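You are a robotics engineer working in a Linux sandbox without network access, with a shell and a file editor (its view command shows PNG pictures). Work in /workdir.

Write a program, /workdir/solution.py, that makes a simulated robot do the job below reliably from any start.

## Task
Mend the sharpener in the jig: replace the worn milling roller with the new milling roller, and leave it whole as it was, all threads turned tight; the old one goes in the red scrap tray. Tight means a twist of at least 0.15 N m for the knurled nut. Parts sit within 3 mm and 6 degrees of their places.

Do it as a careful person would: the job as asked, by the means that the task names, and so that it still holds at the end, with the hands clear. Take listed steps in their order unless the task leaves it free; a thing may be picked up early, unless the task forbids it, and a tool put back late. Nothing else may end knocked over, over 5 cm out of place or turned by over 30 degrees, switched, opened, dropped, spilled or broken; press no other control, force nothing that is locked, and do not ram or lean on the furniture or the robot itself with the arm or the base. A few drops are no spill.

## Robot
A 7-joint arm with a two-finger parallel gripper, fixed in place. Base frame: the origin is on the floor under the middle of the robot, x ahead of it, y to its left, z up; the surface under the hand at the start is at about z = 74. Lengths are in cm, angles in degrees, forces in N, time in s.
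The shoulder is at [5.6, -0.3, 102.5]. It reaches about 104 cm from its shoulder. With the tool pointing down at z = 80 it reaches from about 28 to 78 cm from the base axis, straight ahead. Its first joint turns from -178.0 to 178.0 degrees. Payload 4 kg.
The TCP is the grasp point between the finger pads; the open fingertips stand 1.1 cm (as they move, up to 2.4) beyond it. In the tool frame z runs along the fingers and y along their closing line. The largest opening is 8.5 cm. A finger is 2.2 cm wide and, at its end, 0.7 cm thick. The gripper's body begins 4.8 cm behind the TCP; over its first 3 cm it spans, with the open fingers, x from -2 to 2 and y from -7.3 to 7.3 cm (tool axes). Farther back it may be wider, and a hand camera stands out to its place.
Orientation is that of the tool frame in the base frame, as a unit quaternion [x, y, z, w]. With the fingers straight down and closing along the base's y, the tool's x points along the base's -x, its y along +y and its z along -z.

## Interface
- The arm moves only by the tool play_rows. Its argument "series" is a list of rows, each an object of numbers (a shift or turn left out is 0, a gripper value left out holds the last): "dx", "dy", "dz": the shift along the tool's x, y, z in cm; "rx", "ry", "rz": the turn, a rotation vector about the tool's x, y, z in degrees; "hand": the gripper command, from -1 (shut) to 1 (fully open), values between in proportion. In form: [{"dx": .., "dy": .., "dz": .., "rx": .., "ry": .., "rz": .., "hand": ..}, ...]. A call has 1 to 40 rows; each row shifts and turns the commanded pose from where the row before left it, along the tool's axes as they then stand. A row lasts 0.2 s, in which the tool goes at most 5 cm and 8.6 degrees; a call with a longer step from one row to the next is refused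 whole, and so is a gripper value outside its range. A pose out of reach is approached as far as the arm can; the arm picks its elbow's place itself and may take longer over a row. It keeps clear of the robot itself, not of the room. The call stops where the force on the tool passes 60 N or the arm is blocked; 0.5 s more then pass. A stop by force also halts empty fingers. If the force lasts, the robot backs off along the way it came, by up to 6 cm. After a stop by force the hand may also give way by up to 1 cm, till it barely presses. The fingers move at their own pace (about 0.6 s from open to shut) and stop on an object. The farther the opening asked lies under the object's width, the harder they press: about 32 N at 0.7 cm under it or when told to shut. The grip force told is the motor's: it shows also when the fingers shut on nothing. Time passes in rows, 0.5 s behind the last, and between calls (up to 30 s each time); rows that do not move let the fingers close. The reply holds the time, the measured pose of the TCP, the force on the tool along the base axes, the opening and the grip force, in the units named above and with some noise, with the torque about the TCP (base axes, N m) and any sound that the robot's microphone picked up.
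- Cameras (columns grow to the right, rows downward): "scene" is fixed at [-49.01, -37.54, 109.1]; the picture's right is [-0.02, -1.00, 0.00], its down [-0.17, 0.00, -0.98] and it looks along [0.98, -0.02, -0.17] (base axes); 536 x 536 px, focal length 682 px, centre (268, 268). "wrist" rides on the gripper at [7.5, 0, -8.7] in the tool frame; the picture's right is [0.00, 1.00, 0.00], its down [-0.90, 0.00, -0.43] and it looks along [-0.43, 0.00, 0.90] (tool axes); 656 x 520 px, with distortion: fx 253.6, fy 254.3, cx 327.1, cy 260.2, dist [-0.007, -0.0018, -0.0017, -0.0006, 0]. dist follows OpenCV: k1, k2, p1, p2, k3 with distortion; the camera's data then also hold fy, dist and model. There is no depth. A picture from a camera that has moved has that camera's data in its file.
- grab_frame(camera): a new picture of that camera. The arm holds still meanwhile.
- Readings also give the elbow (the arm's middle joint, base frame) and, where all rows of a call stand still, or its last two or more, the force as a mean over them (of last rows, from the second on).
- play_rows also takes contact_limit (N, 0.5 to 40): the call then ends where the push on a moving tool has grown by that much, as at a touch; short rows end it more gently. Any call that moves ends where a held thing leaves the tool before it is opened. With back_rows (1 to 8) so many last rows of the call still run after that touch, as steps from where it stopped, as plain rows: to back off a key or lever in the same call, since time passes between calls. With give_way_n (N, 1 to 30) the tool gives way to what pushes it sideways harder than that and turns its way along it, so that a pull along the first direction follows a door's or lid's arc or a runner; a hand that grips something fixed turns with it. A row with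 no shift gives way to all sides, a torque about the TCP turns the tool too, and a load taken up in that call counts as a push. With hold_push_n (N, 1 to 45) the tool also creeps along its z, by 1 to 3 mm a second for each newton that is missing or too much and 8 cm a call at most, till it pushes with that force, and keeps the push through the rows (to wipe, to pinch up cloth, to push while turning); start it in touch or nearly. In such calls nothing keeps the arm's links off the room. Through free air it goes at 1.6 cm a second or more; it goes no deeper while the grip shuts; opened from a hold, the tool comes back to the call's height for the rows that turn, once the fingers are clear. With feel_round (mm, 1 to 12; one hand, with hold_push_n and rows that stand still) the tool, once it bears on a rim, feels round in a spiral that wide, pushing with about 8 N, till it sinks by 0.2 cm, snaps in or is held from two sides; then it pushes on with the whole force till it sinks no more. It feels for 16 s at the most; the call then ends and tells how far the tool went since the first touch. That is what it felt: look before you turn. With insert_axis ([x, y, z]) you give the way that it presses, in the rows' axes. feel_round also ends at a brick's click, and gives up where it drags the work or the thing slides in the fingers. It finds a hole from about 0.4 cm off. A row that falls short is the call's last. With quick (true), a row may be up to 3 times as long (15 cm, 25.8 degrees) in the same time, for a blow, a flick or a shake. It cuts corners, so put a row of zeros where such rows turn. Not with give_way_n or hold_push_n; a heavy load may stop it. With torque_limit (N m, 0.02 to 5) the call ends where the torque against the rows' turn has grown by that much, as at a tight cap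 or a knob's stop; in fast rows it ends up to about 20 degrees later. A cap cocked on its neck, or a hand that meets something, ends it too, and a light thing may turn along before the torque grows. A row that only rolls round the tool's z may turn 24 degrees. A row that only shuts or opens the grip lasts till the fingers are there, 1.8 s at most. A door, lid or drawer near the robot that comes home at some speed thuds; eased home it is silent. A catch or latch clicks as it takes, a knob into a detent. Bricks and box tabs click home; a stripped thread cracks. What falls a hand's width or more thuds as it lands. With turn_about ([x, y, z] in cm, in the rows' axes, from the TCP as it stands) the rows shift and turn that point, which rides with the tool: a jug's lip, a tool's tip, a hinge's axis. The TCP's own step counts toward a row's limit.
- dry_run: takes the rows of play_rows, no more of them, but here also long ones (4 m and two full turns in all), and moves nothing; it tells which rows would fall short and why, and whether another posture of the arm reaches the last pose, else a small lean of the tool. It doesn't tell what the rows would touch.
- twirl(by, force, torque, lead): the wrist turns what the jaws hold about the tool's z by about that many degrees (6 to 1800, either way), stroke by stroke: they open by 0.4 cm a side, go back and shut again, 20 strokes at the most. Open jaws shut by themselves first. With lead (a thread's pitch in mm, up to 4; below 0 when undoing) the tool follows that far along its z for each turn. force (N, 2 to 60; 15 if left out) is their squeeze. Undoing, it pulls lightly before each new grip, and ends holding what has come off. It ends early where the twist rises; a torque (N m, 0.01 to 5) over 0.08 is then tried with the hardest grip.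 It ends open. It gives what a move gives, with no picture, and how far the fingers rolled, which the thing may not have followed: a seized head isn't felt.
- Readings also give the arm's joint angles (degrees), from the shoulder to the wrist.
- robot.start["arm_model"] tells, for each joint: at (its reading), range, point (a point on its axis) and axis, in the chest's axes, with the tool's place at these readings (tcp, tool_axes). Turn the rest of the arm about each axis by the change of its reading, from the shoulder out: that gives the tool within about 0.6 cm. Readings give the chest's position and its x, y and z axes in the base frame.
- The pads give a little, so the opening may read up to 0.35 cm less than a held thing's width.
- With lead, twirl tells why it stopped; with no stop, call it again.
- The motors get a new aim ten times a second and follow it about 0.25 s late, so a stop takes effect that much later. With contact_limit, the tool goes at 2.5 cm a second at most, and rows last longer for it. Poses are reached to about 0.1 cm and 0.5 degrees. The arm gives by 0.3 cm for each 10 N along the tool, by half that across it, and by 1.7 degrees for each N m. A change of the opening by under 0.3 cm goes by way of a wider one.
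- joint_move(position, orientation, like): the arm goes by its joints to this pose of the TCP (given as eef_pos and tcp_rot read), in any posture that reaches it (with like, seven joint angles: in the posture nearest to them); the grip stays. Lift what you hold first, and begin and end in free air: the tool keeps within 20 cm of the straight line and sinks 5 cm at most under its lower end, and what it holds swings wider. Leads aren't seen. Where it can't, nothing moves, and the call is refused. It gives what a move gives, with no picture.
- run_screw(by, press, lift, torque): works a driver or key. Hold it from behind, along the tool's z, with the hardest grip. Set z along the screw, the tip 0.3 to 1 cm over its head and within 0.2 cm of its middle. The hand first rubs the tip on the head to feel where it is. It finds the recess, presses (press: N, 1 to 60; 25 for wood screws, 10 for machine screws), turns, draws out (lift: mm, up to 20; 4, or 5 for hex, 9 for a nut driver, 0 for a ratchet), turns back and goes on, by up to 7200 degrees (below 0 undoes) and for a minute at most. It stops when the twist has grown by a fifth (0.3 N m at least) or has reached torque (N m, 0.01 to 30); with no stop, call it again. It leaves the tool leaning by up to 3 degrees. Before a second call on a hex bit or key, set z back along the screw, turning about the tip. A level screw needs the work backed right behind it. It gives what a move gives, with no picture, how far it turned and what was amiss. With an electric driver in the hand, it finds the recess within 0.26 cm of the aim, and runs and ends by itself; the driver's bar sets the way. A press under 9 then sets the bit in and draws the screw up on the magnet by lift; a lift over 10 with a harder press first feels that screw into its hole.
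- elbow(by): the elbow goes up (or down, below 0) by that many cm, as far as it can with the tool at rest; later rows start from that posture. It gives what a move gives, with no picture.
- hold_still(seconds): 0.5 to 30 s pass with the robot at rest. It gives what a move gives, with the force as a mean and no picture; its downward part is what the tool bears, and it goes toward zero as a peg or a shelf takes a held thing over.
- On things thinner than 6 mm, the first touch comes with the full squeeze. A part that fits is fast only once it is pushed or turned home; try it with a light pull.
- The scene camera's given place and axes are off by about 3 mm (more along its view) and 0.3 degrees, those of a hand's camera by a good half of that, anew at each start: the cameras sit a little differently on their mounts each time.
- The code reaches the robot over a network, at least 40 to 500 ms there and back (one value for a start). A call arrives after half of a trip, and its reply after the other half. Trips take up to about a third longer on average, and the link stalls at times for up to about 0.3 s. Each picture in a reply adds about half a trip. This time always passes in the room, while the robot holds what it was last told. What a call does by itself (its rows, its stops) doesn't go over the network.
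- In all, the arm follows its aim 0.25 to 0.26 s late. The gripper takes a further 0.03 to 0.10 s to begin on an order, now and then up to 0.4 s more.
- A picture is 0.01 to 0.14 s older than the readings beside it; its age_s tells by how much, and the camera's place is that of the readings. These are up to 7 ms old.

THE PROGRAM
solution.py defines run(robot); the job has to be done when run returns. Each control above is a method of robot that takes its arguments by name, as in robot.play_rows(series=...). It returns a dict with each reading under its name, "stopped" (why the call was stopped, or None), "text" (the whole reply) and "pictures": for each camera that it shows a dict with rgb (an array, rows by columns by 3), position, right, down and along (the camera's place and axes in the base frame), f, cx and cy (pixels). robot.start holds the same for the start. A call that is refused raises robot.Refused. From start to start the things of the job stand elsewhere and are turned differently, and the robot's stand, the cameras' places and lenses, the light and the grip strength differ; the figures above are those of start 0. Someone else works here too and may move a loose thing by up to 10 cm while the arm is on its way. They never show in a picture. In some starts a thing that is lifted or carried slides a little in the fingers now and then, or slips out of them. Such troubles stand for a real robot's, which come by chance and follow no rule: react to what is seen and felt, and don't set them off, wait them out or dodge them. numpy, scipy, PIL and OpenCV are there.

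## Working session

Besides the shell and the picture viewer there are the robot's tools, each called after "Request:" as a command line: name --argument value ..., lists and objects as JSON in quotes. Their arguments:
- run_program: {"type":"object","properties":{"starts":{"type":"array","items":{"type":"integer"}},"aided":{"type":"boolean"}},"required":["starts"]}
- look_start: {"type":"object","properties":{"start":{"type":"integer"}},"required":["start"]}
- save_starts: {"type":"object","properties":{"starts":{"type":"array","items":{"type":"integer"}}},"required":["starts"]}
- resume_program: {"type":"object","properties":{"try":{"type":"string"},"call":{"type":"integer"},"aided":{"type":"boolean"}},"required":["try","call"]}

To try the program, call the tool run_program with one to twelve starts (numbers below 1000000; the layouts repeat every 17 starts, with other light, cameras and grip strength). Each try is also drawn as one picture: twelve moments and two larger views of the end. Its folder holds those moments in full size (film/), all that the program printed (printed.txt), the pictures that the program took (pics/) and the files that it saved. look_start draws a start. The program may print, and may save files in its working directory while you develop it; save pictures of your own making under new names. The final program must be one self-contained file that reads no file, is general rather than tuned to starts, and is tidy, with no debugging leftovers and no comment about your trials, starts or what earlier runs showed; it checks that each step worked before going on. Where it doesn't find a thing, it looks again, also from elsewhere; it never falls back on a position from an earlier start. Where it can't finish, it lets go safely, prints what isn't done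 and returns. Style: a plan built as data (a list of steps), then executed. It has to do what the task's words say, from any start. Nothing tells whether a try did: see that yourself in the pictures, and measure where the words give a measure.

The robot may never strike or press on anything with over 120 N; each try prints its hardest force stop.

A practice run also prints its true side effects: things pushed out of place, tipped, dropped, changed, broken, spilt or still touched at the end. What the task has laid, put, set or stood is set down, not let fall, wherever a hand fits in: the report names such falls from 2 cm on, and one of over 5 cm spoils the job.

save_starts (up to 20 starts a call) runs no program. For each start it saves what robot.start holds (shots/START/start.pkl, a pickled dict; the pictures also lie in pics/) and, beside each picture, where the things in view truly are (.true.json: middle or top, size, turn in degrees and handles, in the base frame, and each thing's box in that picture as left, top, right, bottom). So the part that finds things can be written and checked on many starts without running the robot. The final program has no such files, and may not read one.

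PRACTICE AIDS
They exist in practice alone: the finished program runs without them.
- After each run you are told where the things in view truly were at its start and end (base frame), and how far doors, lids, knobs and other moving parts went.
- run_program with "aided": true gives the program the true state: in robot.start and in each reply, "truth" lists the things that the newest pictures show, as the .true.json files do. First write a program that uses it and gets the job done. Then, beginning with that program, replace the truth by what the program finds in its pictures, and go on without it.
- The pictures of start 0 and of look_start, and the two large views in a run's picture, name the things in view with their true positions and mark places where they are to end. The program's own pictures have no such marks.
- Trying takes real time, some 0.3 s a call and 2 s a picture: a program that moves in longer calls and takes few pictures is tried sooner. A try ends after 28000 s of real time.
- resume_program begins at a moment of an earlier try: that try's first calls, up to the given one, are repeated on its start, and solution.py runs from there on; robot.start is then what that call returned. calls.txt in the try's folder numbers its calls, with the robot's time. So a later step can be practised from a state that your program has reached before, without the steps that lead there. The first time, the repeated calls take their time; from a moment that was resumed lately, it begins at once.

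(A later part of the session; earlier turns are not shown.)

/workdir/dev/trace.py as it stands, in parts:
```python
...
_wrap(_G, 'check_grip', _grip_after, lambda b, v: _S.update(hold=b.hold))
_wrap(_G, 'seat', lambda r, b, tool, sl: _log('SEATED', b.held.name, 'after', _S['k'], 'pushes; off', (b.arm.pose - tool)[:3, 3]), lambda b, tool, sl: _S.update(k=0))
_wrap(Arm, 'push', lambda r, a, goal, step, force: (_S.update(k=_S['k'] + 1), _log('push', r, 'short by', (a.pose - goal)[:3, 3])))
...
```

Request:
run_program --starts '[17,18,19,20,21,22,23,24,25,26,27,28]'

```text
start 17: the program ran to its end; ended at 1409 s after 592 calls; force stops 0; side effects: none; picture: runs/021_start17/film.png
truly, at the start (base frame, cm): new milling roller middle [18.8, -51.5, 78.3], turned -140.0 degrees; ring gear middle [39.6, -38.2, 85.3], turned -135.0 degrees; sharpener top middle [39.6, -38.2, 87.0], turned -135.0 degrees; knurled nut middle [42.4, -35.3, 88.3], turned -135.0 degrees; knurled nut middle [36.8, -41.0, 88.3], turned -135.0 degrees; worn milling roller middle [38.8, -37.4, 83.6], turned -135.0 degrees; red scrap tray top [29.7, -56.6, 74.4], turned -135.0 degrees; roller holder middle [18.8, -51.5, 75.6], turned -140.0 degrees; sharpener body middle [39.6, -38.2, 81.5], turned -135.0 degrees; scrap tray middle [29.7, -56.6, 75.4], turned -135.0 degrees
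truly, at the end (base frame, cm): new milling roller middle [38.9, -37.4, 83.6], turned -117.0 degrees; ring gear middle [39.7, -38.1, 85.3], turned -136.0 degrees; sharpener top middle [39.6, -38.1, 87.0], turned -136.0 degrees; knurled nut middle [42.5, -35.4, 88.3], turned -30.0 degrees; knurled nut middle [36.8, -41.0, 88.3], turned -28.0 degrees; worn milling roller middle [29.8, -56.5, 77.3], turned -148.0 degrees; red scrap tray top [29.7, -56.6, 74.4], turned -135.0 degrees; scrap tray middle [29.7, -56.6, 75.4], turned -135.0 degrees; roller holder middle [18.8, -51.5, 75.6], turned -140.0 degrees; sharpener body middle [39.6, -38.2, 81.5], turned -136.0 degrees; leaflet middle [63.2, -68.1, 87.3], turned -141.0 degrees
take off the top: the part slipped out of the fingers
The sharpener is mended.

start 18: the program ran to its end; ended at 1263 s after 603 calls; force stops 0; side effects: none; picture: runs/021_start18/film.png
truly, at the start (base frame, cm): new milling roller middle [23.9, -54.3, 78.3], turned -102.0 degrees; ring gear middle [43.1, -41.7, 85.3], turned -135.0 degrees; sharpener top middle [43.1, -41.7, 87.0], turned -135.0 degrees; knurled nut middle [46.0, -38.9, 88.3], turned -135.0 degrees; knurled nut middle [40.3, -44.5, 88.3], turned -135.0 degrees; worn milling roller middle [42.4, -40.9, 83.6], turned -135.0 degrees; red scrap tray top [33.2, -60.1, 74.4], turned -135.0 degrees; roller holder middle [23.9, -54.3, 75.6], turned -102.0 degrees
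truly, at the end (base frame, cm): new milling roller middle [42.4, -41.0, 83.6], turned -65.0 degrees; ring gear middle [43.1, -41.7, 85.3], turned -136.0 degrees; sharpener top middle [43.1, -41.7, 87.0], turned -136.0 degrees; knurled nut middle [46.0, -38.9, 88.3], turned -49.0 degrees; knurled nut middle [40.3, -44.5, 88.3], turned -25.0 degrees; worn milling roller middle [33.2, -60.0, 77.3], turned -150.0 degrees; red scrap tray top [33.2, -60.1, 74.4], turned -135.0 degrees; scrap tray middle [33.2, -60.1, 75.4], turned -135.0 degrees; roller holder middle [23.9, -54.3, 75.6], turned -102.0 degrees; sharpener body middle [43.1, -41.7, 81.5], turned -136.0 degrees; leaflet middle [72.6, -56.3, 87.3], turned -147.0 degrees
The sharpener is mended.

start 19: the program ran to its end; ended at 1336 s after 624 calls; force stops 0; side effects: none; picture: runs/021_start19/film.png
truly, at the start (base frame, cm): new milling roller middle [24.7, -48.4, 78.3], turned -110.0 degrees; ring gear middle [43.1, -48.8, 85.3], turned -135.0 degrees; sharpener top middle [43.1, -48.8, 87.0], turned -135.0 degrees; knurled nut middle [46.0, -46.0, 88.3], turned -135.0 degrees; knurled nut middle [40.3, -51.6, 88.3], turned -135.0 degrees; worn milling roller middle [42.4, -48.0, 83.6], turned -135.0 degrees; red scrap tray top [33.2, -67.2, 74.4], turned -135.0 degrees; sharpener body middle [43.1, -48.8, 81.5], turned -135.0 degrees; roller holder middle [24.7, -48.4, 75.6], turned -110.0 degrees
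truly, at the end (base frame, cm): new milling roller middle [42.4, -48.0, 83.6], turned -99.0 degrees; ring gear middle [43.1, -48.8, 85.3], turned -136.0 degrees; sharpener top middle [43.1, -48.8, 87.0], turned -136.0 degrees; knurled nut middle [46.0, -46.0, 88.3], turned -64.0 degrees; knurled nut middle [40.3, -51.6, 88.3], turned -36.0 degrees; worn milling roller middle [33.3, -67.0, 77.3], turned -151.0 degrees; red scrap tray top [33.2, -67.2, 74.4], turned -135.0 degrees; scrap tray middle [33.2, -67.2, 75.4], turned -135.0 degrees; sharpener body middle [43.1, -48.8, 81.5], turned -136.0 degrees; roller holder middle [24.7, -48.4, 75.6], turned -110.0 degrees; leaflet middle [64.4, -74.0, 87.3], turned -132.0 degrees
The sharpener is mended.

start 20: the program ran to its end; ended at 1272 s after 614 calls; force stops 0; side effects: none; picture: runs/021_start20/film.png
truly, at the start (base frame, cm): new milling roller middle [11.3, -47.1, 78.3], turned -135.0 degrees; ring gear middle [32.5, -45.2, 85.3], turned -135.0 degrees; sharpener top middle [32.5, -45.2, 87.0], turned -135.0 degrees; knurled nut middle [35.4, -42.4, 88.3], turned -135.0 degrees; knurled nut middle [29.7, -48.1, 88.3], turned -135.0 degrees; worn milling roller middle [31.8, -44.5, 83.6], turned -135.0 degrees; red scrap tray top [22.6, -63.6, 74.4], turned -135.0 degrees; sharpener body middle [32.5, -45.2, 81.5], turned -135.0 degrees; roller holder middle [11.3, -47.1, 75.6], turned -135.0 degrees
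truly, at the end (base frame, cm): new milling roller middle [31.8, -44.5, 83.6], turned -113.0 degrees; ring gear middle [32.5, -45.3, 85.3], turned -136.0 degrees; sharpener top middle [32.5, -45.3, 87.0], turned -136.0 degrees; knurled nut middle [35.4, -42.5, 88.3], turned -42.0 degrees; knurled nut middle [29.7, -48.1, 88.3], turned -50.0 degrees; worn milling roller middle [22.7, -63.6, 77.3], turned -150.0 degrees; red scrap tray top [22.6, -63.6, 74.4], turned -135.0 degrees; scrap tray middle [22.6, -63.6, 75.4], turned -135.0 degrees; sharpener body middle [32.5, -45.3, 81.5], turned -136.0 degrees; roller holder middle [11.2, -47.1, 75.6], turned -135.0 degrees; leaflet middle [56.1, -52.0, 87.3], turned -135.0 degrees
The sharpener is mended.

start 21: the program ran to its end; ended at 1491 s after 635 calls; force stops 0; side effects: none; picture: runs/021_start21/film.png
truly, at the start (base frame, cm): new milling roller middle [22.7, -56.8, 78.3], turned -100.0 degrees; ring gear middle [39.6, -52.3, 85.3], turned -135.0 degrees; sharpener top middle [39.6, -52.3, 87.0], turned -135.0 degrees; knurled nut middle [42.4, -49.5, 88.3], turned -135.0 degrees; knurled nut middle [36.8, -55.1, 88.3], turned -135.0 degrees; worn milling roller middle [38.8, -51.5, 83.6], turned -135.0 degrees; red scrap tray top [29.7, -70.7, 74.4], turned -135.0 degrees
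truly, at the end (base frame, cm): new milling roller middle [38.8, -51.5, 83.6], turned -80.0 degrees; ring gear middle [39.6, -52.4, 85.3], turned -136.0 degrees; sharpener top middle [39.6, -52.3, 87.0], turned -136.0 degrees; knurled nut middle [42.5, -49.5, 88.3], turned -35.0 degrees; knurled nut middle [36.7, -55.1, 88.3], turned -31.0 degrees; worn milling roller middle [29.8, -70.8, 77.3], turned -120.0 degrees; red scrap tray top [29.7, -70.7, 74.4], turned -135.0 degrees; scrap tray middle [29.7, -70.7, 75.4], turned -135.0 degrees; sharpener body middle [39.6, -52.3, 81.5], turned -136.0 degrees; roller holder middle [22.7, -56.8, 75.6], turned -100.0 degrees; leaflet middle [61.5, -57.4, 87.3], turned -131.0 degrees
The sharpener is mended.

start 22: the program ran to its end; ended at 1483 s after 628 calls; force stops 0; side effects: none; picture: runs/021_start22/film.png
truly, at the start (base frame, cm): new milling roller middle [27.7, -49.2, 78.3], turned -126.0 degrees; ring gear middle [43.1, -41.7, 85.3], turned -135.0 degrees; sharpener top middle [43.1, -41.7, 87.0], turned -135.0 degrees; knurled nut middle [46.0, -38.9, 88.3], turned -135.0 degrees; knurled nut middle [40.3, -44.5, 88.3], turned -135.0 degrees; worn milling roller middle [42.4, -40.9, 83.6], turned -135.0 degrees; red scrap tray top [33.2, -60.1, 74.4], turned -135.0 degrees; roller holder middle [27.7, -49.2, 75.6], turned -126.0 degrees
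truly, at the end (base frame, cm): new milling roller middle [42.4, -40.9, 83.6], turned -102.0 degrees; ring gear middle [43.2, -41.7, 85.3], turned -136.0 degrees; sharpener top middle [43.2, -41.7, 87.0], turned -136.0 degrees; knurled nut middle [46.0, -38.9, 88.3], turned -50.0 degrees; knurled nut middle [40.3, -44.5, 88.3], turned -37.0 degrees; worn milling roller middle [33.4, -60.0, 77.3], turned -150.0 degrees; red scrap tray top [33.2, -60.1, 74.4], turned -135.0 degrees; scrap tray middle [33.2, -60.1, 75.4], turned -135.0 degrees; roller holder middle [27.7, -49.2, 75.6], turned -126.0 degrees; sharpener body middle [43.2, -41.7, 81.5], turned -136.0 degrees; leaflet middle [70.3, -59.0, 87.3], turned -122.0 degrees
put on the ring gear: the part slipped out of the fingers
The sharpener is mended.

start 23: the program ran to its end; ended at 1511 s after 656 calls; force stops 0; side effects: none; picture: runs/021_start23/film.png
truly, at the start (base frame, cm): new milling roller middle [32.3, -56.9, 78.3], turned -170.0 degrees; ring gear middle [50.2, -48.8, 85.3], turned -135.0 degrees; sharpener top middle [50.2, -48.8, 87.0], turned -135.0 degrees; knurled nut middle [53.0, -46.0, 88.3], turned -135.0 degrees; knurled nut middle [47.4, -51.6, 88.3], turned -135.0 degrees; worn milling roller middle [49.4, -48.0, 83.6], turned -135.0 degrees; red scrap tray top [40.3, -67.2, 74.4], turned -135.0 degrees
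truly, at the end (base frame, cm): new milling roller middle [49.5, -47.9, 83.6], turned -146.0 degrees; ring gear middle [50.3, -48.8, 85.3], turned -136.0 degrees; sharpener top middle [50.3, -48.8, 87.0], turned -136.0 degrees; knurled nut middle [53.1, -46.0, 88.3], turned -37.0 degrees; knurled nut middle [47.4, -51.6, 88.3], turned -23.0 degrees; worn milling roller middle [40.5, -67.3, 77.3], turned -150.0 degrees; red scrap tray top [40.3, -67.2, 74.4], turned -135.0 degrees; roller holder middle [32.2, -56.9, 75.6], turned -170.0 degrees; scrap tray middle [40.3, -67.2, 75.4], turned -135.0 degrees; sharpener body middle [50.2, -48.8, 81.5], turned -136.0 degrees; leaflet middle [70.1, -77.1, 87.3], turned -141.0 degrees
screw on the first nut: the first nut is no longer where it was
The sharpener is mended.

start 24: the program ran to its end; ended at 1608 s after 630 calls; force stops 0; side effects: none; picture: runs/021_start24/film.png
truly, at the start (base frame, cm): new milling roller middle [31.2, -59.5, 78.3], turned -104.0 degrees; ring gear middle [50.2, -48.8, 85.3], turned -135.0 degrees; sharpener top middle [50.2, -48.8, 87.0], turned -135.0 degrees; knurled nut middle [53.0, -46.0, 88.3], turned -135.0 degrees; knurled nut middle [47.4, -51.6, 88.3], turned -135.0 degrees; worn milling roller middle [49.4, -48.0, 83.6], turned -135.0 degrees; red scrap tray top [40.3, -67.2, 74.4], turned -135.0 degrees
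truly, at the end (base frame, cm): new milling roller middle [49.5, -48.0, 83.6], turned -73.0 degrees; ring gear middle [50.2, -48.8, 85.3], turned -136.0 degrees; sharpener top middle [50.3, -48.7, 87.0], turned -136.0 degrees; knurled nut middle [53.1, -46.0, 88.3], turned -17.0 degrees; knurled nut middle [47.4, -51.6, 88.3], turned -32.0 degrees; worn milling roller middle [40.3, -67.1, 77.3], turned -150.0 degrees; red scrap tray top [40.3, -67.2, 74.4], turned -135.0 degrees; scrap tray middle [40.3, -67.2, 75.4], turned -135.0 degrees; roller holder middle [31.2, -59.5, 75.6], turned -104.0 degrees; sharpener body middle [50.2, -48.8, 81.5], turned -136.0 degrees; leaflet middle [66.7, -74.2, 87.3], turned -142.0 degrees
put on the ring gear: the part slipped out of the fingers
The sharpener is mended.

start 25: the program ran to its end; ended at 1379 s after 654 calls; force stops 0; side effects: none; picture: runs/021_start25/film.png
truly, at the start (base frame, cm): new milling roller middle [17.6, -52.5, 78.3], turned -133.0 degrees; ring gear middle [36.1, -55.9, 85.3], turned -135.0 degrees; sharpener top middle [36.1, -55.9, 87.0], turned -135.0 degrees; knurled nut middle [38.9, -53.0, 88.3], turned -135.0 degrees; knurled nut middle [33.2, -58.7, 88.3], turned -135.0 degrees; worn milling roller middle [35.3, -55.1, 83.6], turned -135.0 degrees; red scrap tray top [26.2, -74.2, 74.4], turned -135.0 degrees
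truly, at the end (base frame, cm): new milling roller middle [35.4, -55.1, 83.6], turned -111.0 degrees; ring gear middle [36.1, -55.8, 85.3], turned -136.0 degrees; sharpener top middle [36.1, -55.8, 87.0], turned -136.0 degrees; knurled nut middle [38.9, -53.1, 88.3], turned -40.0 degrees; knurled nut middle [33.2, -58.6, 88.3], turned -50.0 degrees; worn milling roller middle [26.0, -74.1, 77.3], turned -135.0 degrees; red scrap tray top [26.2, -74.2, 74.4], turned -135.0 degrees; sharpener body middle [36.1, -55.8, 81.5], turned -136.0 degrees; scrap tray middle [26.2, -74.2, 75.4], turned -135.0 degrees; roller holder middle [17.6, -52.6, 75.6], turned -133.0 degrees; leaflet middle [54.5, -80.3, 87.3], turned -119.0 degrees
put on the ring gear: the ring gear is no longer where it was
The sharpener is mended.

start 26: the program ran to its end; ended at 1415 s after 603 calls; force stops 0; side effects: none; picture: runs/021_start26/film.png
truly, at the start (base frame, cm): new milling roller middle [22.4, -53.0, 78.3], turned -112.0 degrees; ring gear middle [39.6, -52.3, 85.3], turned -135.0 degrees; sharpener top middle [39.6, -52.3, 87.0], turned -135.0 degrees; knurled nut middle [42.4, -49.5, 88.3], turned -135.0 degrees; knurled nut middle [36.8, -55.1, 88.3], turned -135.0 degrees; worn milling roller middle [38.8, -51.5, 83.6], turned -135.0 degrees; red scrap tray top [29.7, -70.7, 74.4], turned -135.0 degrees; sharpener body middle [39.6, -52.3, 81.5], turned -135.0 degrees; roller holder middle [22.4, -53.0, 75.6], turned -112.0 degrees
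truly, at the end (base frame, cm): new milling roller middle [38.9, -51.5, 83.6], turned -104.0 degrees; ring gear middle [39.6, -52.3, 85.3], turned -136.0 degrees; sharpener top middle [39.6, -52.3, 87.0], turned -136.0 degrees; knurled nut middle [42.5, -49.5, 88.3], turned -54.0 degrees; knurled nut middle [36.8, -55.1, 88.3], turned -40.0 degrees; worn milling roller middle [29.8, -70.8, 77.3], turned -120.0 degrees; red scrap tray top [29.7, -70.7, 74.4], turned -135.0 degrees; scrap tray middle [29.7, -70.7, 75.4], turned -135.0 degrees; sharpener body middle [39.6, -52.3, 81.5], turned -136.0 degrees; roller holder middle [22.4, -52.9, 75.6], turned -112.0 degrees; leaflet middle [58.3, -74.9, 87.3], turned -144.0 degrees
The sharpener is mended.

start 27: the program ran to its end; ended at 1373 s after 666 calls; force stops 0; side effects: none; picture: runs/021_start27/film.png
truly, at the start (base frame, cm): new milling roller middle [29.0, -43.1, 78.3], turned -112.0 degrees; ring gear middle [43.1, -48.8, 85.3], turned -135.0 degrees; sharpener top middle [43.1, -48.8, 87.0], turned -135.0 degrees; knurled nut middle [46.0, -46.0, 88.3], turned -135.0 degrees; knurled nut middle [40.3, -51.6, 88.3], turned -135.0 degrees; worn milling roller middle [42.4, -48.0, 83.6], turned -135.0 degrees; red scrap tray top [33.2, -67.2, 74.4], turned -135.0 degrees; roller holder middle [29.0, -43.1, 75.6], turned -112.0 degrees; sharpener body middle [43.1, -48.8, 81.5], turned -135.0 degrees
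truly, at the end (base frame, cm): new milling roller middle [42.4, -48.0, 83.6], turned -111.0 degrees; ring gear middle [43.1, -48.8, 85.3], turned -136.0 degrees; sharpener top middle [43.1, -48.8, 87.0], turned -136.0 degrees; knurled nut middle [46.0, -46.0, 88.3], turned -44.0 degrees; knurled nut middle [40.3, -51.6, 88.3], turned -35.0 degrees; worn milling roller middle [33.1, -67.2, 77.3], turned -157.0 degrees; red scrap tray top [33.2, -67.2, 74.4], turned -135.0 degrees; scrap tray middle [33.2, -67.2, 75.4], turned -135.0 degrees; sharpener body middle [43.1, -48.8, 81.5], turned -136.0 degrees; roller holder middle [29.0, -43.1, 75.6], turned -112.0 degrees; leaflet middle [59.4, -75.3, 87.3], turned -133.0 degrees
put on the ring gear: the part slipped out of the fingers
put on the top: the top is no longer where it was
The sharpener is mended.

start 28: the program ran to its end; ended at 1285 s after 618 calls; force stops 0; side effects: none; picture: runs/021_start28/film.png
truly, at the start (base frame, cm): new milling roller middle [25.3, -47.2, 78.3], turned -106.0 degrees; ring gear middle [39.6, -45.2, 85.3], turned -135.0 degrees; sharpener top middle [39.6, -45.2, 87.0], turned -135.0 degrees; knurled nut middle [42.4, -42.4, 88.3], turned -135.0 degrees; knurled nut middle [36.8, -48.1, 88.3], turned -135.0 degrees; worn milling roller middle [38.8, -44.5, 83.6], turned -135.0 degrees; red scrap tray top [29.7, -63.6, 74.4], turned -135.0 degrees; sharpener body middle [39.6, -45.2, 81.5], turned -135.0 degrees; leaflet middle [65.4, -57.2, 87.3], turned -143.0 degrees; roller holder middle [25.3, -47.2, 75.6], turned -106.0 degrees
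truly, at the end (base frame, cm): new milling roller middle [38.9, -44.4, 83.6], turned -92.0 degrees; ring gear middle [39.6, -45.3, 85.3], turned -136.0 degrees; sharpener top middle [39.6, -45.2, 87.0], turned -136.0 degrees; knurled nut middle [42.5, -42.4, 88.3], turned -28.0 degrees; knurled nut middle [36.8, -48.0, 88.3], turned -57.0 degrees; worn milling roller middle [29.8, -63.5, 77.3], turned -150.0 degrees; red scrap tray top [29.7, -63.6, 74.4], turned -135.0 degrees; scrap tray middle [29.7, -63.6, 75.4], turned -135.0 degrees; sharpener body middle [39.6, -45.2, 81.5], turned -136.0 degrees; roller holder middle [25.3, -47.3, 75.6], turned -106.0 degrees; leaflet middle [65.4, -57.2, 87.3], turned -143.0 degrees
The sharpener is mended.
```

```bash
cd /workdir; for r in runs/021_*; do echo "== $r $(grep TIGHTEN $r/log.txt | awk '{print $6}' | tr '\n' ' ') $(grep END $r/log.txt) search $(grep -c SEARCH $r/log.txt) wig $(grep -c wiggle $r/log.txt)"; grep SEATED $r/log.txt | sed 's/.*SEATED//' | tr '\n' ';' | sed 's/ pushes; off//g'; echo; grep -E '!!' $r/log.txt; done; ls runs/021_start17 runs/021_start17/film
```

```text
== runs/021_start17 0.380 0.310   592 1408.3  END cpu 92 search 2 wig 1
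 new roller after 1 [0.05 0.06 0.03]; ring gear after 1 [ 0.03 -0.03 -0.03]; top after 2 [-0.08 -0.01  0.  ]; second nut after 1 [-0.08 -0.01  0.02]; first nut after 1 [ 0.02 -0.08 -0.01];
 179  460.2   !! put Trouble('the part slipped out of the fingers')
== runs/021_start18 0.310 0.310   603 1263.1  END cpu 64 search 2 wig 1
 new roller after 1 [-0.01 -0.02 -0.01]; ring gear after 2 [ 0.07  0.07 -0.01]; top after 1 [ 0.02 -0.06 -0.  ]; second nut after 1 [ 0.04 -0.06  0.01]; first nut after 1 [-0.    0.04 -0.02];
== runs/021_start19 0.320 0.330   624 1336.1  END cpu 62 search 2 wig 2
 new roller after 1 [ 0.04 -0.03  0.01]; ring gear after 2 [-0.03 -0.02  0.01]; top after 2 [0.1  0.   0.01]; second nut after 1 [ 0.07 -0.01 -0.03]; first nut after 1 [ 0.09 -0.01 -0.02];
== runs/021_start20 0.360 0.330   614 1272.2  END cpu 73 search 2 wig 1
 new roller after 1 [ 0.05 -0.01 -0.01]; ring gear after 2 [-0.07 -0.07 -0.  ]; top after 1 [ 0.01  0.02 -0.02]; second nut after 1 [ 0.01  0.02 -0.06]; first nut after 1 [ 0.08 -0.02 -0.02];
== runs/021_start21 0.340 0.320   635 1491.0  END cpu 130 search 3 wig 2
 new roller after 1 [-0.05 -0.01 -0.01]; ring gear after 2 [-0.02  0.04  0.03]; top after 2 [-0.03  0.02  0.01]; second nut after 1 [-0.01 -0.06 -0.01]; first nut after 1 [0.02 0.01 0.  ];
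== runs/021_start22 0.330 0.340   628 1482.7  END cpu 100 search 2 wig 2
 new roller after 1 [-0.02 -0.07  0.02]; ring gear after 1 [-0.02 -0.06  0.  ]; top after 2 [ 0.03 -0.03  0.02]; second nut after 2 [-0.02  0.03  0.05]; first nut after 1 [-0.03 -0.08  0.05];
 330  798.5   !! put Trouble('the part slipped out of the fingers')
== runs/021_start23 0.370 0.350   656 1511.1  END cpu 119 search 3 wig 2
 new roller after 1 [-0.03 -0.05  0.  ]; ring gear after 1 [0.08 0.03 0.03]; top after 2 [0.09 0.09 0.01]; second nut after 2 [-0.04 -0.13  0.01]; first nut after 1 [ 0.02 -0.04  0.02];
 526 1233.4   !! pick Trouble('the first nut is no longer where it was')
== runs/021_start24 0.450 0.320   630 1606.7  END cpu 59 search 2 wig 1
 new roller after 1 [ 0.01 -0.08  0.03]; ring gear after 1 [-0.02 -0.06 -0.03]; top after 1 [ 0.02  0.01 -0.03]; second nut after 2 [-0.03 -0.13  0.03]; first nut after 1 [-0.1  -0.04 -0.  ];
 335  872.7   !! put Trouble('the part slipped out of the fingers')
== runs/021_start25 0.320 0.330   654 1379.1  END cpu 79 search 3 wig 2
 new roller after 1 [ 0.04 -0.05 -0.02]; ring gear after 1 [ 0.02 -0.1   0.03]; top after 1 [ 0.01  0.06 -0.02]; second nut after 2 [-0.02 -0.02 -0.03]; first nut after 2 [ 0.13 -0.01 -0.03];
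 330  718.0   !! pick Trouble('the ring gear is no longer where it was')
== runs/021_start26 0.390 0.400   603 1414.0  END cpu 71 search 2 wig 1
 new roller after 1 [ 0.02 -0.01 -0.02]; ring gear after 1 [0.01 0.02 0.04]; top after 2 [0.02 0.03 0.02]; second nut after 1 [-0.08 -0.04  0.03]; first nut after 1 [-0.01 -0.09 -0.02];
== runs/021_start27 0.320 0.330   666 1373.4  END cpu 70 search 3 wig 2
 new roller after 1 [-0.01 -0.02 -0.01]; ring gear after 2 [0.02 0.03 0.02]; top after 2 [ 0.02 -0.07  0.01]; second nut after 1 [ 0.11 -0.12 -0.02]; first nut after 1 [-0.01  0.04 -0.06];
 338  707.9    !! push Trouble('the part slipped out of the fingers')
 403  832.7   !! pick Trouble('the top is no longer where it was')
== runs/021_start28 0.360 0.350   618 1284.4  END cpu 75 search 2 wig 4
 new roller after 2 [0.03 0.05 0.2 ]; ring gear after 1 [-0.03 -0.05  0.06]; top after 2 [ 0.04  0.14 -0.01]; second nut after 3 [-0.02 -0.   -0.02]; first nut after 1 [-0.04 -0.03 -0.01];
runs/021_start17:
calls.txt
film
film.png
log.txt
pics
printed.txt
shots.bin
solution.py

runs/021_start17/film:
00_0s.png
01_49s.png
02_104s.png
03_153s.png
04_229s.png
05_320s.png
06_498s.png
07_697s.png
08_867s.png
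09_1014s.png
10_1253s.png
11_1409s.png
```

View /workdir/runs/021_start27/film.png

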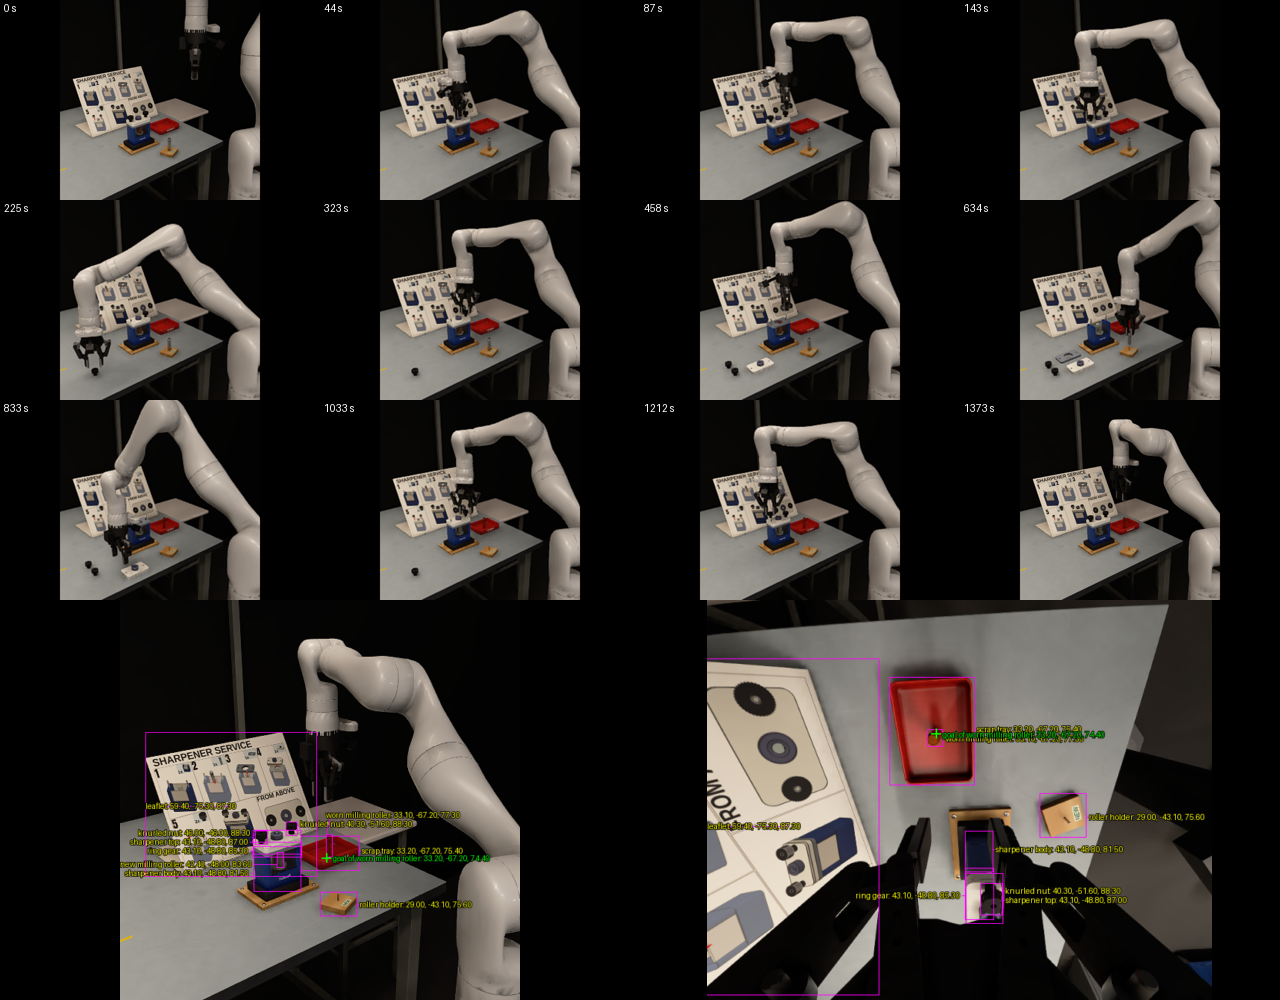

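```bash
cd /workdir; cat dev/lg.sh; dev/lg.sh 021_start22 318 345 v | cut -c1-210; echo; dev/lg.sh 021_start24 324 345 v | cut -c1-210; echo; dev/lg.sh 021_start27 328 345 v | cut -c1-210
```

```text
#!/bin/bash
# lg.sh run from to [v]
if [ -n "$4" ]; then awk -v a=$2 -v b=$3 '$1>=a && $1<=b' runs/$1/log.txt; else awk -v a=$2 -v b=$3 '$1>=a && $1<=b' runs/$1/log.txt | grep -v '      \. '; fi | sed 's/play_rows//; s/  */ /g' | cut -c1-190
 318 772.0 . 18 [ 55.14 -27.38 93.99] j[ 17 73 -84] F [-0.6 0.2 -0.2] tz -0.02 w 2.97 g 0 
 319 772.0 rate ring gear 2 views 1 guesses [0.77] [ 54.61 -30.33 74.03] t0.0 y-135.5 tone [0. 0.87] 
 319 772.0 recognise ring gear 0.77 [ 54.61 -30.33 74.03] t0.0 y-135.5 cpu 0.3
 320 772.0 plan ring gear t0 1 goals t0 [ 54.61 -30.33 76.11] lean 0 twist -104 cpu 0.0
 320 772.0 PICK ring gear
 321 774.9 . 5 [ 54.54 -30.36 93.88] j[ 12 73 -111] F [-0.4 -0.7 0.4] tz 0.01 w 2.97 g 0 
 322 776.3 . 1 [ 54.53 -30.39 93.92] j[ 12 73 -111] F [ 0.14 -0.02 -0.03] tz 0.01 w 7.31 g 0 
 323 784.7 . 38 {'contact_limit': 7.0} [ 54.55 -30.45 79.15] j[ 15 53 -114] F [0.8 0.5 0.7] tz 0.02 w 7.31 g 0 
 324 784.7 rate ring gear 3 views 1 guesses [0.69] [ 54.61 -30.31 74.03] t0.0 y-135.5 tone [0. 0.85] 
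 325 787.9 . 8 {'contact_limit': 7.0} [ 54.62 -30.36 76.07] j[ 15 50 -114] F [-0.4 -0.2 0.1] tz 0.01 w 7.31 g 0 
 326 789.1 . 1 [ 54.62 -30.41 76.12] j[ 15 50 -114] F [0.09 0.02 0.07] tz 0.00 w 5.80 g 31 
 327 790.5 . 3 [ 54.61 -30.4 76.12] j[ 15 50 -114] F [-0.23 -0.05 0.87] tz 0.01 w 5.80 g 31 
 328 793.2 . 9 {'contact_limit': 7.0} [ 54.62 -30.4 79.38] j[ 15 53 -114] F [ 0.6 -0.2 -0.9] tz 0.05 w 5.80 g 31 
 329 794.6 . 3 [ 54.61 -30.4 79.33] j[ 15 54 -114] F [ 0.08 -0.32 -0.07] tz -0.02 w 5.80 g 31 
 329 794.6 push False short by [-0.01 -0.09 -0. ]
 329 794.6 PUT ring gear [ 43.23 -41.7 84.93] t0.0 y-134.8
 330 798.5 . 27 {'contact_limit': 7.0} [ 52.41 -32.59 83.12] j[ 15 57 -111] F [ 0. -0.3 0.1] tz -0.02 w 4.79 g 0 stopped in row 7: the held thing left the tool; the commande
 330 798.5 !! put Trouble('the part slipped out of the fingers')
 331 799.7 . 1 [ 52.42 -32.58 83.15] j[ 15 57 -111] F [ 0.02 -0.4 -0.13] tz -0.01 w 6.35 g 0 
 332 802.1 . 8 [ 52.37 -32.59 86.17] j[ 14 61 -110] F [-0.6 0. 0. ] tz -0.02 w 6.35 g 0 
 333 803.5 . 2 [ 52.37 -32.55 94.02] j[ 12 72 -109] F [-0.3 0.2 -1.3] tz -0.05 w 6.35 g 0 
 334 805.3 . 5 [ 49.44 -25.39 106.01] j[ 5 84 -148] F [-0.4 0.4 0.4] tz -0.01 w 6.35 g 0 
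 336 808.2 . 8 [ 44.59 -39.06 93.93] j[ 13 70 -82] F [ 0.1 -0.9 0.3] tz 0.01 w 6.35 g 0 
 338 813.1 . 18 [ 40.39 -42.77 93.94] j[37 77 47] F [ 0.7 -0.4 0.1] tz 0.00 w 6.35 g 0 
 339 813.1 examine [ 43.24 -41.72 74.03] t0.0 y-134.6 in jig [-0.03 0.07] corr [0.08 0.1 0.05] [0.07 0.18 0.09] {'body': 0.62, 'new ro': 0.57}
 340 815.5 . 4 [ 49.96 -34.32 93.89] j[39 79 47] F [ 0. -0.2 0.4] tz -0.01 w 6.35 g 0 
 342 820.4 . 18 [ 53.19 -29.58 93.97] j[ 15 71 -83] F [0.2 0.3 0.1] tz -0.02 w 6.35 g 0 
 343 820.4 rate ring gear 2 views 1 guesses []
 343 820.4 rate ring gear 2 views 30 guesses [0.81 0.81 0.81 0.81] [ 53.58 -31.38 74.03] t0.0 y43.0 tone [0. 0.86] 
 343 820.4 recognise ring gear 0.81 [ 53.58 -31.38 74.03] t0.0 y43.0 cpu 9.4
 344 831.0 . 1 [ 54.24 -28.41 93.91] j[ 16 72 -84] F [-0.3 0.3 0.2] tz 0.05 w 6.35 g 0 

 324 844.8 . 4 [ 61.7 -37.58 93.9 ] j[ 7 90 -103] F [-0.4 -0.5 -0.2] tz 0.01 w 2.93 g 0 
 325 847.1 . 1 [ 61.83 -37.44 93.95] j[ 7 90 -104] F [0.03 0.11 0.06] tz 0.02 w 7.30 g 0 
 326 855.7 . 38 {'contact_limit': 7.0} [ 61.82 -37.4 79.14] j[ 8 70 -105] F [ 1. -0.4 -0.2] tz -0.03 w 7.30 g 0 
 327 855.7 rate ring gear 3 views 1 guesses [0.76] [ 61.72 -37.35 73.99] t0.0 y-135.1 tone [0.07 0.81] 
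 328 859.1 . 8 {'contact_limit': 7.0} [ 61.78 -37.4 76.13] j[ 8 66 -105] F [ 0. 0.4 -0.8] tz 0.00 w 7.30 g 0 
 329 860.4 . 1 [ 61.81 -37.41 76.18] j[ 8 66 -105] F [0.2 0.5 0.6] tz 0.04 w 7.30 g 0 
 330 861.6 . 1 [ 61.74 -37.34 76.14] j[ 8 66 -105] F [-0.2 -0.4 0.3] tz 0.01 w 7.30 g 0 
 331 863.1 . 1 [ 61.73 -37.33 76.11] j[ 8 66 -105] F [-0.38 0.16 0.35] tz -0.02 w 5.80 g 39 
 332 864.9 . 3 [ 61.73 -37.33 76.11] j[ 8 66 -105] F [-0.05 -0.04 -0.01] tz -0.02 w 5.80 g 39 
 333 867.6 . 9 {'contact_limit': 7.0} [ 61.73 -37.36 79.28] j[ 8 70 -105] F [ 0.7 0.4 -0.6] tz 0.01 w 5.80 g 40 
 334 869.3 . 3 [ 61.73 -37.36 79.27] j[ 8 70 -105] F [ 0.18 -0.17 -0.43] tz -0.01 w 5.80 g 39 
 334 869.3 push False short by [ 0.01 -0.01 -0.04]
 334 869.3 PUT ring gear [ 50.31 -48.69 84.89] t0.0 y-135.0
 335 872.7 . 27 {'contact_limit': 7.0} [ 60.63 -38.45 82.62] j[ 7 73 -103] F [-0.3 -0.3 -0.8] tz -0.01 w 4.80 g 0 stopped in row 5: the held thing left the tool; the commande
 335 872.7 !! put Trouble('the part slipped out of the fingers')
 336 874.0 . 1 [ 60.63 -38.47 82.62] j[ 7 73 -103] F [0.06 0.18 0.17] tz 0.01 w 6.25 g 0 
 337 876.6 . 8 [ 60.64 -38.49 85.58] j[ 6 76 -103] F [ 0.4 0.4 -0.4] tz -0.03 w 6.25 g 0 
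 338 878.1 . 3 [ 60.57 -38.44 93.9 ] j[ 5 89 -102] F [0.2 0.2 0.1] tz -0.02 w 6.25 g 0 
 339 880.3 . 6 [ 56.65 -32.5 105.9 ] j[ 1 97 -145] F [-0.3 -0.8 -0.4] tz -0.01 w 6.25 g 0 
 341 883.6 . 8 [ 51.66 -46.08 93.85] j[ 8 86 -76] F [0.2 0.6 0.4] tz -0.02 w 6.25 g 0 
 343 888.9 . 18 [ 47.52 -49.89 93.9 ] j[29 88 61] F [-0.2 -0.8 0.3] tz 0.02 w 6.25 g 0 
 344 888.9 examine [ 50.31 -48.68 73.99] t0.0 y-134.9 in jig [-0.03 0.02] corr [-0.05 -0.23 0.16] [-0.2 -0.23 0.01] {'body': 0.67, 'new ro': 0.62}
 345 891.7 . 4 [ 58.06 -40.29 93.88] j[30 90 61] F [-0.4 -0.7 -0.6] tz -0.01 w 6.25 g 0 

 328 688.2 rate ring gear 2 views 1 guesses [0.83] [ 54.44 -37.54 74. ] t0.0 y-135.1 tone [0.04 0.83] 
 328 688.2 recognise ring gear 0.83 [ 54.44 -37.54 74. ] t0.0 y-135.1 cpu 0.3
 329 688.2 plan ring gear t0 1 goals t0 [ 54.44 -37.54 76.08] lean 0 twist -97 cpu 0.0
 329 688.2 PICK ring gear
 330 689.9 . 4 [ 54.4 -37.6 94.19] j[ 3 78 -99] F [ 0.3 0.2 -0.9] tz 0.04 w 2.87 g 0 
 331 692.1 . 1 [ 54.37 -37.61 94.11] j[ 3 78 -99] F [ 0.01 -0.01 -0.04] tz 0.01 w 7.31 g 0 
 332 700.2 . 38 {'contact_limit': 7.0} [ 54.4 -37.47 79.3 ] j[ 3 58 -100] F [-0.1 0.6 0.2] tz -0.01 w 7.31 g 0 
 333 701.0 . 1 [ 54.46 -37.58 79.15] j[ 3 58 -99] F [-0.6 0.4 0.2] tz 0.02 w 7.31 g 0 
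 334 701.0 rate ring gear 3 views 1 guesses [0.75] [ 54.46 -37.57 74. ] t0.0 y-135.1 tone [0.04 0.82] 
 335 703.5 . 8 {'contact_limit': 7.0} [ 54.43 -37.6 76.12] j[ 3 55 -99] F [-0.5 0.3 -0.8] tz 0.00 w 7.31 g 0 
 336 704.5 . 1 [ 54.41 -37.59 76.11] j[ 3 55 -99] F [0.14 0.03 0.06] tz 0.00 w 5.80 g 30 
 337 705.7 . 3 [ 54.42 -37.59 76.11] j[ 3 55 -99] F [-0.22 0.06 0.3 ] tz -0.02 w 5.80 g 30 
 338 707.9 . 9 {'contact_limit': 7.0} [ 54.46 -37.63 78.44] j[ 4 58 -100] F [ 0.4 -0.1 -0.3] tz 0.01 w 4.79 g 0 stopped in row 9: the held thing left the tool; the commande
 338 707.9 !! push Trouble('the part slipped out of the fingers')
 339 708.9 . 1 [ 54.49 -37.62 78.49] j[ 4 58 -100] F [-0.08 0.05 0.05] tz -0.01 w 6.35 g 0 
 340 711.1 . 8 [ 54.46 -37.63 81.45] j[ 3 61 -99] F [ 0. -0.4 -0.3] tz 0.02 w 6.35 g 0 
 341 712.5 . 4 [ 54.33 -37.69 93.95] j[ 3 78 -99] F [ 0. 0.1 -0.1] tz -0.03 w 6.35 g 0 
 342 714.2 . 6 [ 49.43 -32.52 106.01] j[ -4 88 -143] F [-0.8 -0.8 -0.1] tz 0.01 w 6.35 g 0 
 344 716.6 . 8 [ 44.78 -46.25 93.98] j[ 4 77 -75] F [0.2 0.3 0.4] tz 0.00 w 6.35 g 0 
```

```bash
cd /workdir; dev/lg.sh 021_start17 168 200 v | cut -c1-210; echo; grep -n -A8 SEARCH runs/021_start21/log.txt | grep -v ' \. ' | cut -c1-200 | tail -12; for r in runs/021_*; do grep -h "recognise" $r/log.txt | awk -v r=$r '{s=s" "$4substr($5,1,1)":"(($5 ~ /^[0-9]/)?$5:$6)} END{print r, s}'; done | sed 's/roller/r/g; s/second/s/g; s/first/f/g; s/scrap/T/g; s/runs.021_//'
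```

```text
 168 431.1 examine [ 39.6 -38.26 74. ] t0.0 y-135.2 in jig [0.1 0.06] corr [ 0.08 -0.12 0.12] [0.14 0.16 0.15] {'body': 0.43, 'top': 0.8, 'ring g': 0.09}
 169 431.1 plan top t0 8 goals t0 [ 39.6 -38.26 87.84] lean 0 twist 94 cpu 0.1
 169 431.1 PICK top
 170 433.9 . 3 [ 39.61 -38.18 93.95] j[41 76 62] F [ 0.6 -0.4 -0.7] tz 0.00 w 3.93 g 0 
 171 435.5 . 1 [ 39.62 -38.17 93.95] j[41 76 62] F [ 0.12 -0.02 0.06] tz 0.01 w 7.35 g 0 
 172 437.9 . 8 {'contact_limit': 7.0} [ 39.57 -38.22 90.8 ] j[43 72 60] F [-0.4 -0.2 0.1] tz 0.01 w 7.35 g 0 
 173 440.3 . 8 {'contact_limit': 7.0} [ 39.5 -38.14 87.8 ] j[44 68 59] F [ 0.2 0.1 -0.2] tz 0.00 w 7.35 g 0 
 174 441.4 . 1 [ 39.6 -38.25 87.84] j[44 68 59] F [-0.5 0.4 0.4] tz 0.02 w 7.35 g 0 
 175 442.6 . 1 [ 39.55 -38.31 87.84] j[44 68 59] F [ 0.03 0.05 -0.09] tz 0.04 w 5.82 g 32 
 176 444.0 . 3 [ 39.55 -38.31 87.84] j[44 68 59] F [0.03 0.11 0.34] tz 0.02 w 5.82 g 32 
 177 446.8 . 10 {'contact_limit': 7.0} [ 39.56 -38.34 91.57] j[42 73 61] F [-0.5 0.6 -0.4] tz 0.03 w 5.82 g 32 
 178 448.2 . 3 [ 39.55 -38.32 91.52] j[42 73 61] F [-0.1 0.04 -0.78] tz 0.02 w 5.82 g 32 
 178 448.2 push False short by [-0.05 -0.07 -0.03]
 178 448.2 PUT top [ 43.9 -19.77 74. ] t0.0 y-135.1
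 179 460.2 . 31 {'contact_limit': 7.0} [ 43.32 -22.3 79.25] j[52 50 30] F [ 0.3 0.5 -0.2] tz 0.02 w 4.87 g 0 stopped in row 28: the held thing left the tool; the command
 179 460.2 !! put Trouble('the part slipped out of the fingers')
 180 461.4 . 1 [ 43.24 -22.32 79.31] j[52 50 30] F [ 0.21 -0.01 0.29] tz 0.01 w 6.36 g 0 
 181 463.9 . 8 [ 43.23 -22.31 82.25] j[48 53 33] F [0.1 0.4 0.2] tz -0.02 w 6.36 g 0 
 182 465.3 . 3 [ 43.23 -22.26 94.07] j[36 68 43] F [0.6 0.2 0.5] tz 0.03 w 6.36 g 0 
 183 467.9 . 9 [ 46.05 -21.98 106.03] j[ 43 95 109] F [-0.3 0.1 0.1] tz -0.04 w 6.36 g 0 
 185 471.2 . 10 [ 40.93 -24.16 93.95] j[35 68 41] F [ 0.4 -0.7 0.3] tz -0.01 w 6.36 g 0 
 187 476.2 . 18 [ 43.88 -19.42 94.06] j[ 12 59 -86] F [ 0.1 -0.2 -0.5] tz 0.01 w 6.36 g 0 
 188 476.2 rate top 2 views 1 guesses []
 188 476.2 rate top 2 views 20 guesses [0.92 0.92 0.92 0.92] [ 42.14 -24.08 74. ] t0.0 y42.9 tone [0.05 1.25] 
 188 476.2 recognise top 0.92 [ 42.14 -24.08 74. ] t0.0 y42.9 cpu 3.8
 189 481.3 . 1 [ 42.74 -21.19 94.01] j[ 12 59 -84] F [-0.1 0.8 0.5] tz 0.00 w 6.36 g 0 
 191 486.2 . 18 [ 39.64 -25.79 94.04] j[34 67 42] F [0.4 0.1 0. ] tz 0.01 w 6.36 g 0 
 192 486.2 rate top 2 views 1 guesses [0.92] [ 42.16 -24.07 74. ] t0.0 y-137.0 tone [0.05 1.25] 
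 192 486.2 recognise top 0.92 [ 42.16 -24.07 74. ] t0.0 y-137.0 cpu 0.3
 192 486.2 ===== take off the ring gear
 193 489.7 . 10 [ 45.92 -21.86 106.03] j[ 42 95 109] F [-0.2 0. 0.2] tz -0.01 w 6.36 g 0 
 195 493.4 . 12 [ 36.72 -39.38 93.98] j[36 73 44] F [ 0.1 0.3 -0.4] tz -0.01 w 6.36 g 0 
 197 498.4 . 18 [ 40.87 -35.64 93.97] j[ 12 65 -83] F [ 0. -0.2 -1. ] tz -0.02 w 6.36 g 0 
 198 498.4 examine [ 39.59 -38.27 74. ] t0.0 y-135.2 in jig [0.11 0.04] corr [ 0.08 -0.12 0.12] [0.14 0.16 0.15] {'body': 0.42, 'ring g': 0.72}
 199 498.4 plan ring gear t0 8 goals t0 [ 39.59 -38.27 86.98] lean 0 twist 94 cpu 0.0
 199 498.4 PICK ring gear
 200 504.6 . 21 [ 39.52 -38.3 94.01] j[41 76 62] F [0.2 1.1 0. ] tz -0.01 w 6.36 g 0 

--
51:  46  124.2   SEARCH roller holder [ 39.64 -52.34  81.56]
53-  48  133.2    rate roller holder 1 views 10 guesses [0.8 0.8 0.8] [ 22.78 -56.73  74.01] t0.0 y79.9 tone [0.42 0.69] 
56-  52  142.3     rate roller holder 2 views 1 guesses [0.93] [ 22.74 -56.76  74.01] t0.0 y80.0 tone [0.39 0.97] 
57-  52  142.3    recognise roller holder 0.93 [ 22.74 -56.76  74.01] t0.0 y80.0  cpu 0.2
58-  52  142.3  ===== take off the first nut
--
273: 255  616.5   SEARCH scrap tray [ 29.81 -70.78  75.36]
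275- 257  621.3    rate scrap tray 1 views 10 guesses [0.66 0.65 0.65 0.65] [ 29.76 -70.88  74.01] t0.0 y45.0 tone [0.72 0.15] 
278- 261  635.3     rate scrap tray 2 views 1 guesses [0.59] [ 29.97 -70.91  74.01] t0.0 y44.9 tone [0.69 0.15] 
279- 261  635.3     rate scrap tray 2 views 4 guesses [0.5  0.5  0.5  0.29] [ 29.79 -70.89  74.01] t0.0 y47.3 tone [0.68 0.16] 
280- 261  635.3    recognise scrap tray 0.59 [ 29.97 -70.91  74.01] t0.0 y44.9  cpu 1.9
start17  Tt:0.67 rh:0.94 fn:0.82 sn:0.86 top0:0.92 top0:0.92 ringg:0.76 Tt:0.68 Tt:0.69 wornr:0.57 rh:0.92 newr:0.70 newr:0.61 ringg:0.76 ringg:0.70 top0:0.92 top0:0.85 sn:0.82 sn:0.69 sn:0.66 fn:0.82 fn:0.64 fn:0.67 Tt:0.69 wornr:0.64
start18  Tt:0.72 rh:0.91 fn:0.87 sn:0.83 top0:0.88 ringg:0.74 Tt:0.73 Tt:0.73 wornr:0.70 rh:0.91 newr:0.73 newr:0.65 ringg:0.74 ringg:0.80 top0:0.92 top0:0.82 sn:0.71 sn:0.71 sn:0.74 fn:0.86 fn:0.73 fn:0.82 Tt:0.73 wornr:0.81
start19  Tt:0.75 rh:0.90 fn:0.86 sn:0.89 top0:0.95 ringg:0.90 Tt:0.73 Tt:0.75 wornr:0.79 rh:0.91 newr:0.71 newr:0.69 ringg:0.88 ringg:0.81 top0:0.95 top0:0.90 sn:0.92 sn:0.88 sn:0.85 fn:0.86 fn:0.86 fn:0.90 Tt:0.75 wornr:0.74
start20  Tt:0.73 rh:0.93 fn:0.92 sn:0.90 top0:0.95 ringg:0.82 Tt:0.72 Tt:0.73 wornr:0.65 rh:0.92 newr:0.62 newr:0.76 ringg:0.82 ringg:0.85 top0:0.95 top0:0.88 sn:0.92 sn:0.78 sn:0.85 fn:0.93 fn:0.89 fn:0.88 Tt:0.74 wornr:0.72
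start21  Tt:0.54 Tt:0.51 Tt:0.39 rh:0.93 fn:0.88 sn:0.83 top0:0.94 ringg:0.88 Tt:0.50 Tt:0.59 Tt:0.75 Tt:0.76 wornr:0.72 rh:0.92 newr:0.68 newr:0.57 ringg:0.87 ringg:0.84 top0:0.92 top0:0.90 sn:0.86 sn:0.81 sn:0.86 fn:0.90 fn:0.88 fn:0.85 Tt:0.77 wornr:0.77
start22  Tt:0.69 rh:0.93 fn:0.90 sn:0.84 top0:0.94 ringg:0.78 Tt:0.67 Tt:0.70 wornr:0.65 rh:0.89 newr:0.67 newr:0.54 ringg:0.77 ringg:0.81 ringg:0.78 ringg:0.73 top0:0.93 top0:0.84 sn:0.89 sn:0.63 sn:0.67 fn:0.89 fn:0.69 fn:0.68 Tt:0.70 wornr:0.66
start23  Tt:0.60 rh:0.91 fn:0.86 sn:0.85 top0:0.94 ringg:0.79 Tt:0.58 Tt:0.60 wornr:0.68 rh:0.87 newr:0.61 newr:0.67 ringg:0.78 ringg:0.83 top0:0.85 top0:0.85 sn:0.87 sn:0.85 sn:0.83 fn:0.84 fn:0.00 fn:0.85 fn:0.89 fn:0.86 fn:0.85 Tt:0.68 wornr:0.71
start24  Tt:0.80 rh:0.91 fn:0.91 sn:0.91 top0:0.95 ringg:0.81 Tt:0.78 Tt:0.78 wornr:0.84 rh:0.90 newr:0.74 newr:0.60 ringg:0.79 ringg:0.83 ringg:0.80 ringg:0.83 top0:0.95 top0:0.87 sn:0.89 sn:0.87 sn:0.86 fn:0.90 fn:0.83 fn:0.88 Tt:0.79 wornr:0.80
start25  Tt:0.74 rh:0.88 fn:0.80 sn:0.84 top0:0.88 ringg:0.84 Tt:0.72 Tt:0.60 wornr:0.82 rh:0.90 newr:0.70 newr:0.67 ringg:0.83 ringg:0.26 ringg:0.80 ringg:0.87 ringg:0.83 top0:0.86 top0:0.80 sn:0.68 sn:0.88 sn:0.91 fn:0.87 fn:0.90 fn:0.87 Tt:0.63 wornr:0.87
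start26  Tt:0.75 rh:0.94 fn:0.92 sn:0.91 top0:0.95 ringg:0.82 Tt:0.74 Tt:0.78 wornr:0.77 rh:0.95 newr:0.71 newr:0.74 ringg:0.83 ringg:0.87 top0:0.95 top0:0.91 sn:0.90 sn:0.87 sn:0.89 fn:0.92 fn:0.91 fn:0.89 Tt:0.76 wornr:0.71
start27  Tt:0.74 rh:0.88 fn:0.92 sn:0.93 top0:0.97 ringg:0.85 Tt:0.75 Tt:0.76 wornr:0.87 rh:0.85 newr:0.82 newr:0.68 ringg:0.83 ringg:0.85 ringg:0.86 top0:0.96 top0:0.35 top0:0.96 top0:0.96 top0:0.85 sn:0.89 sn:0.87 sn:0.86 fn:0.89 fn:0.84 fn:0.86 Tt:0.74 wornr:0.89
start28  Tt:0.77 rh:0.90 fn:0.88 sn:0.89 top0:0.96 ringg:0.86 Tt:0.75 Tt:0.75 wornr:0.71 rh:0.89 newr:0.68 newr:0.59 ringg:0.85 ringg:0.81 top0:0.96 top0:0.89 sn:0.92 sn:0.85 sn:0.89 fn:0.92 fn:0.74 fn:0.82 Tt:0.74 wornr:0.70
```

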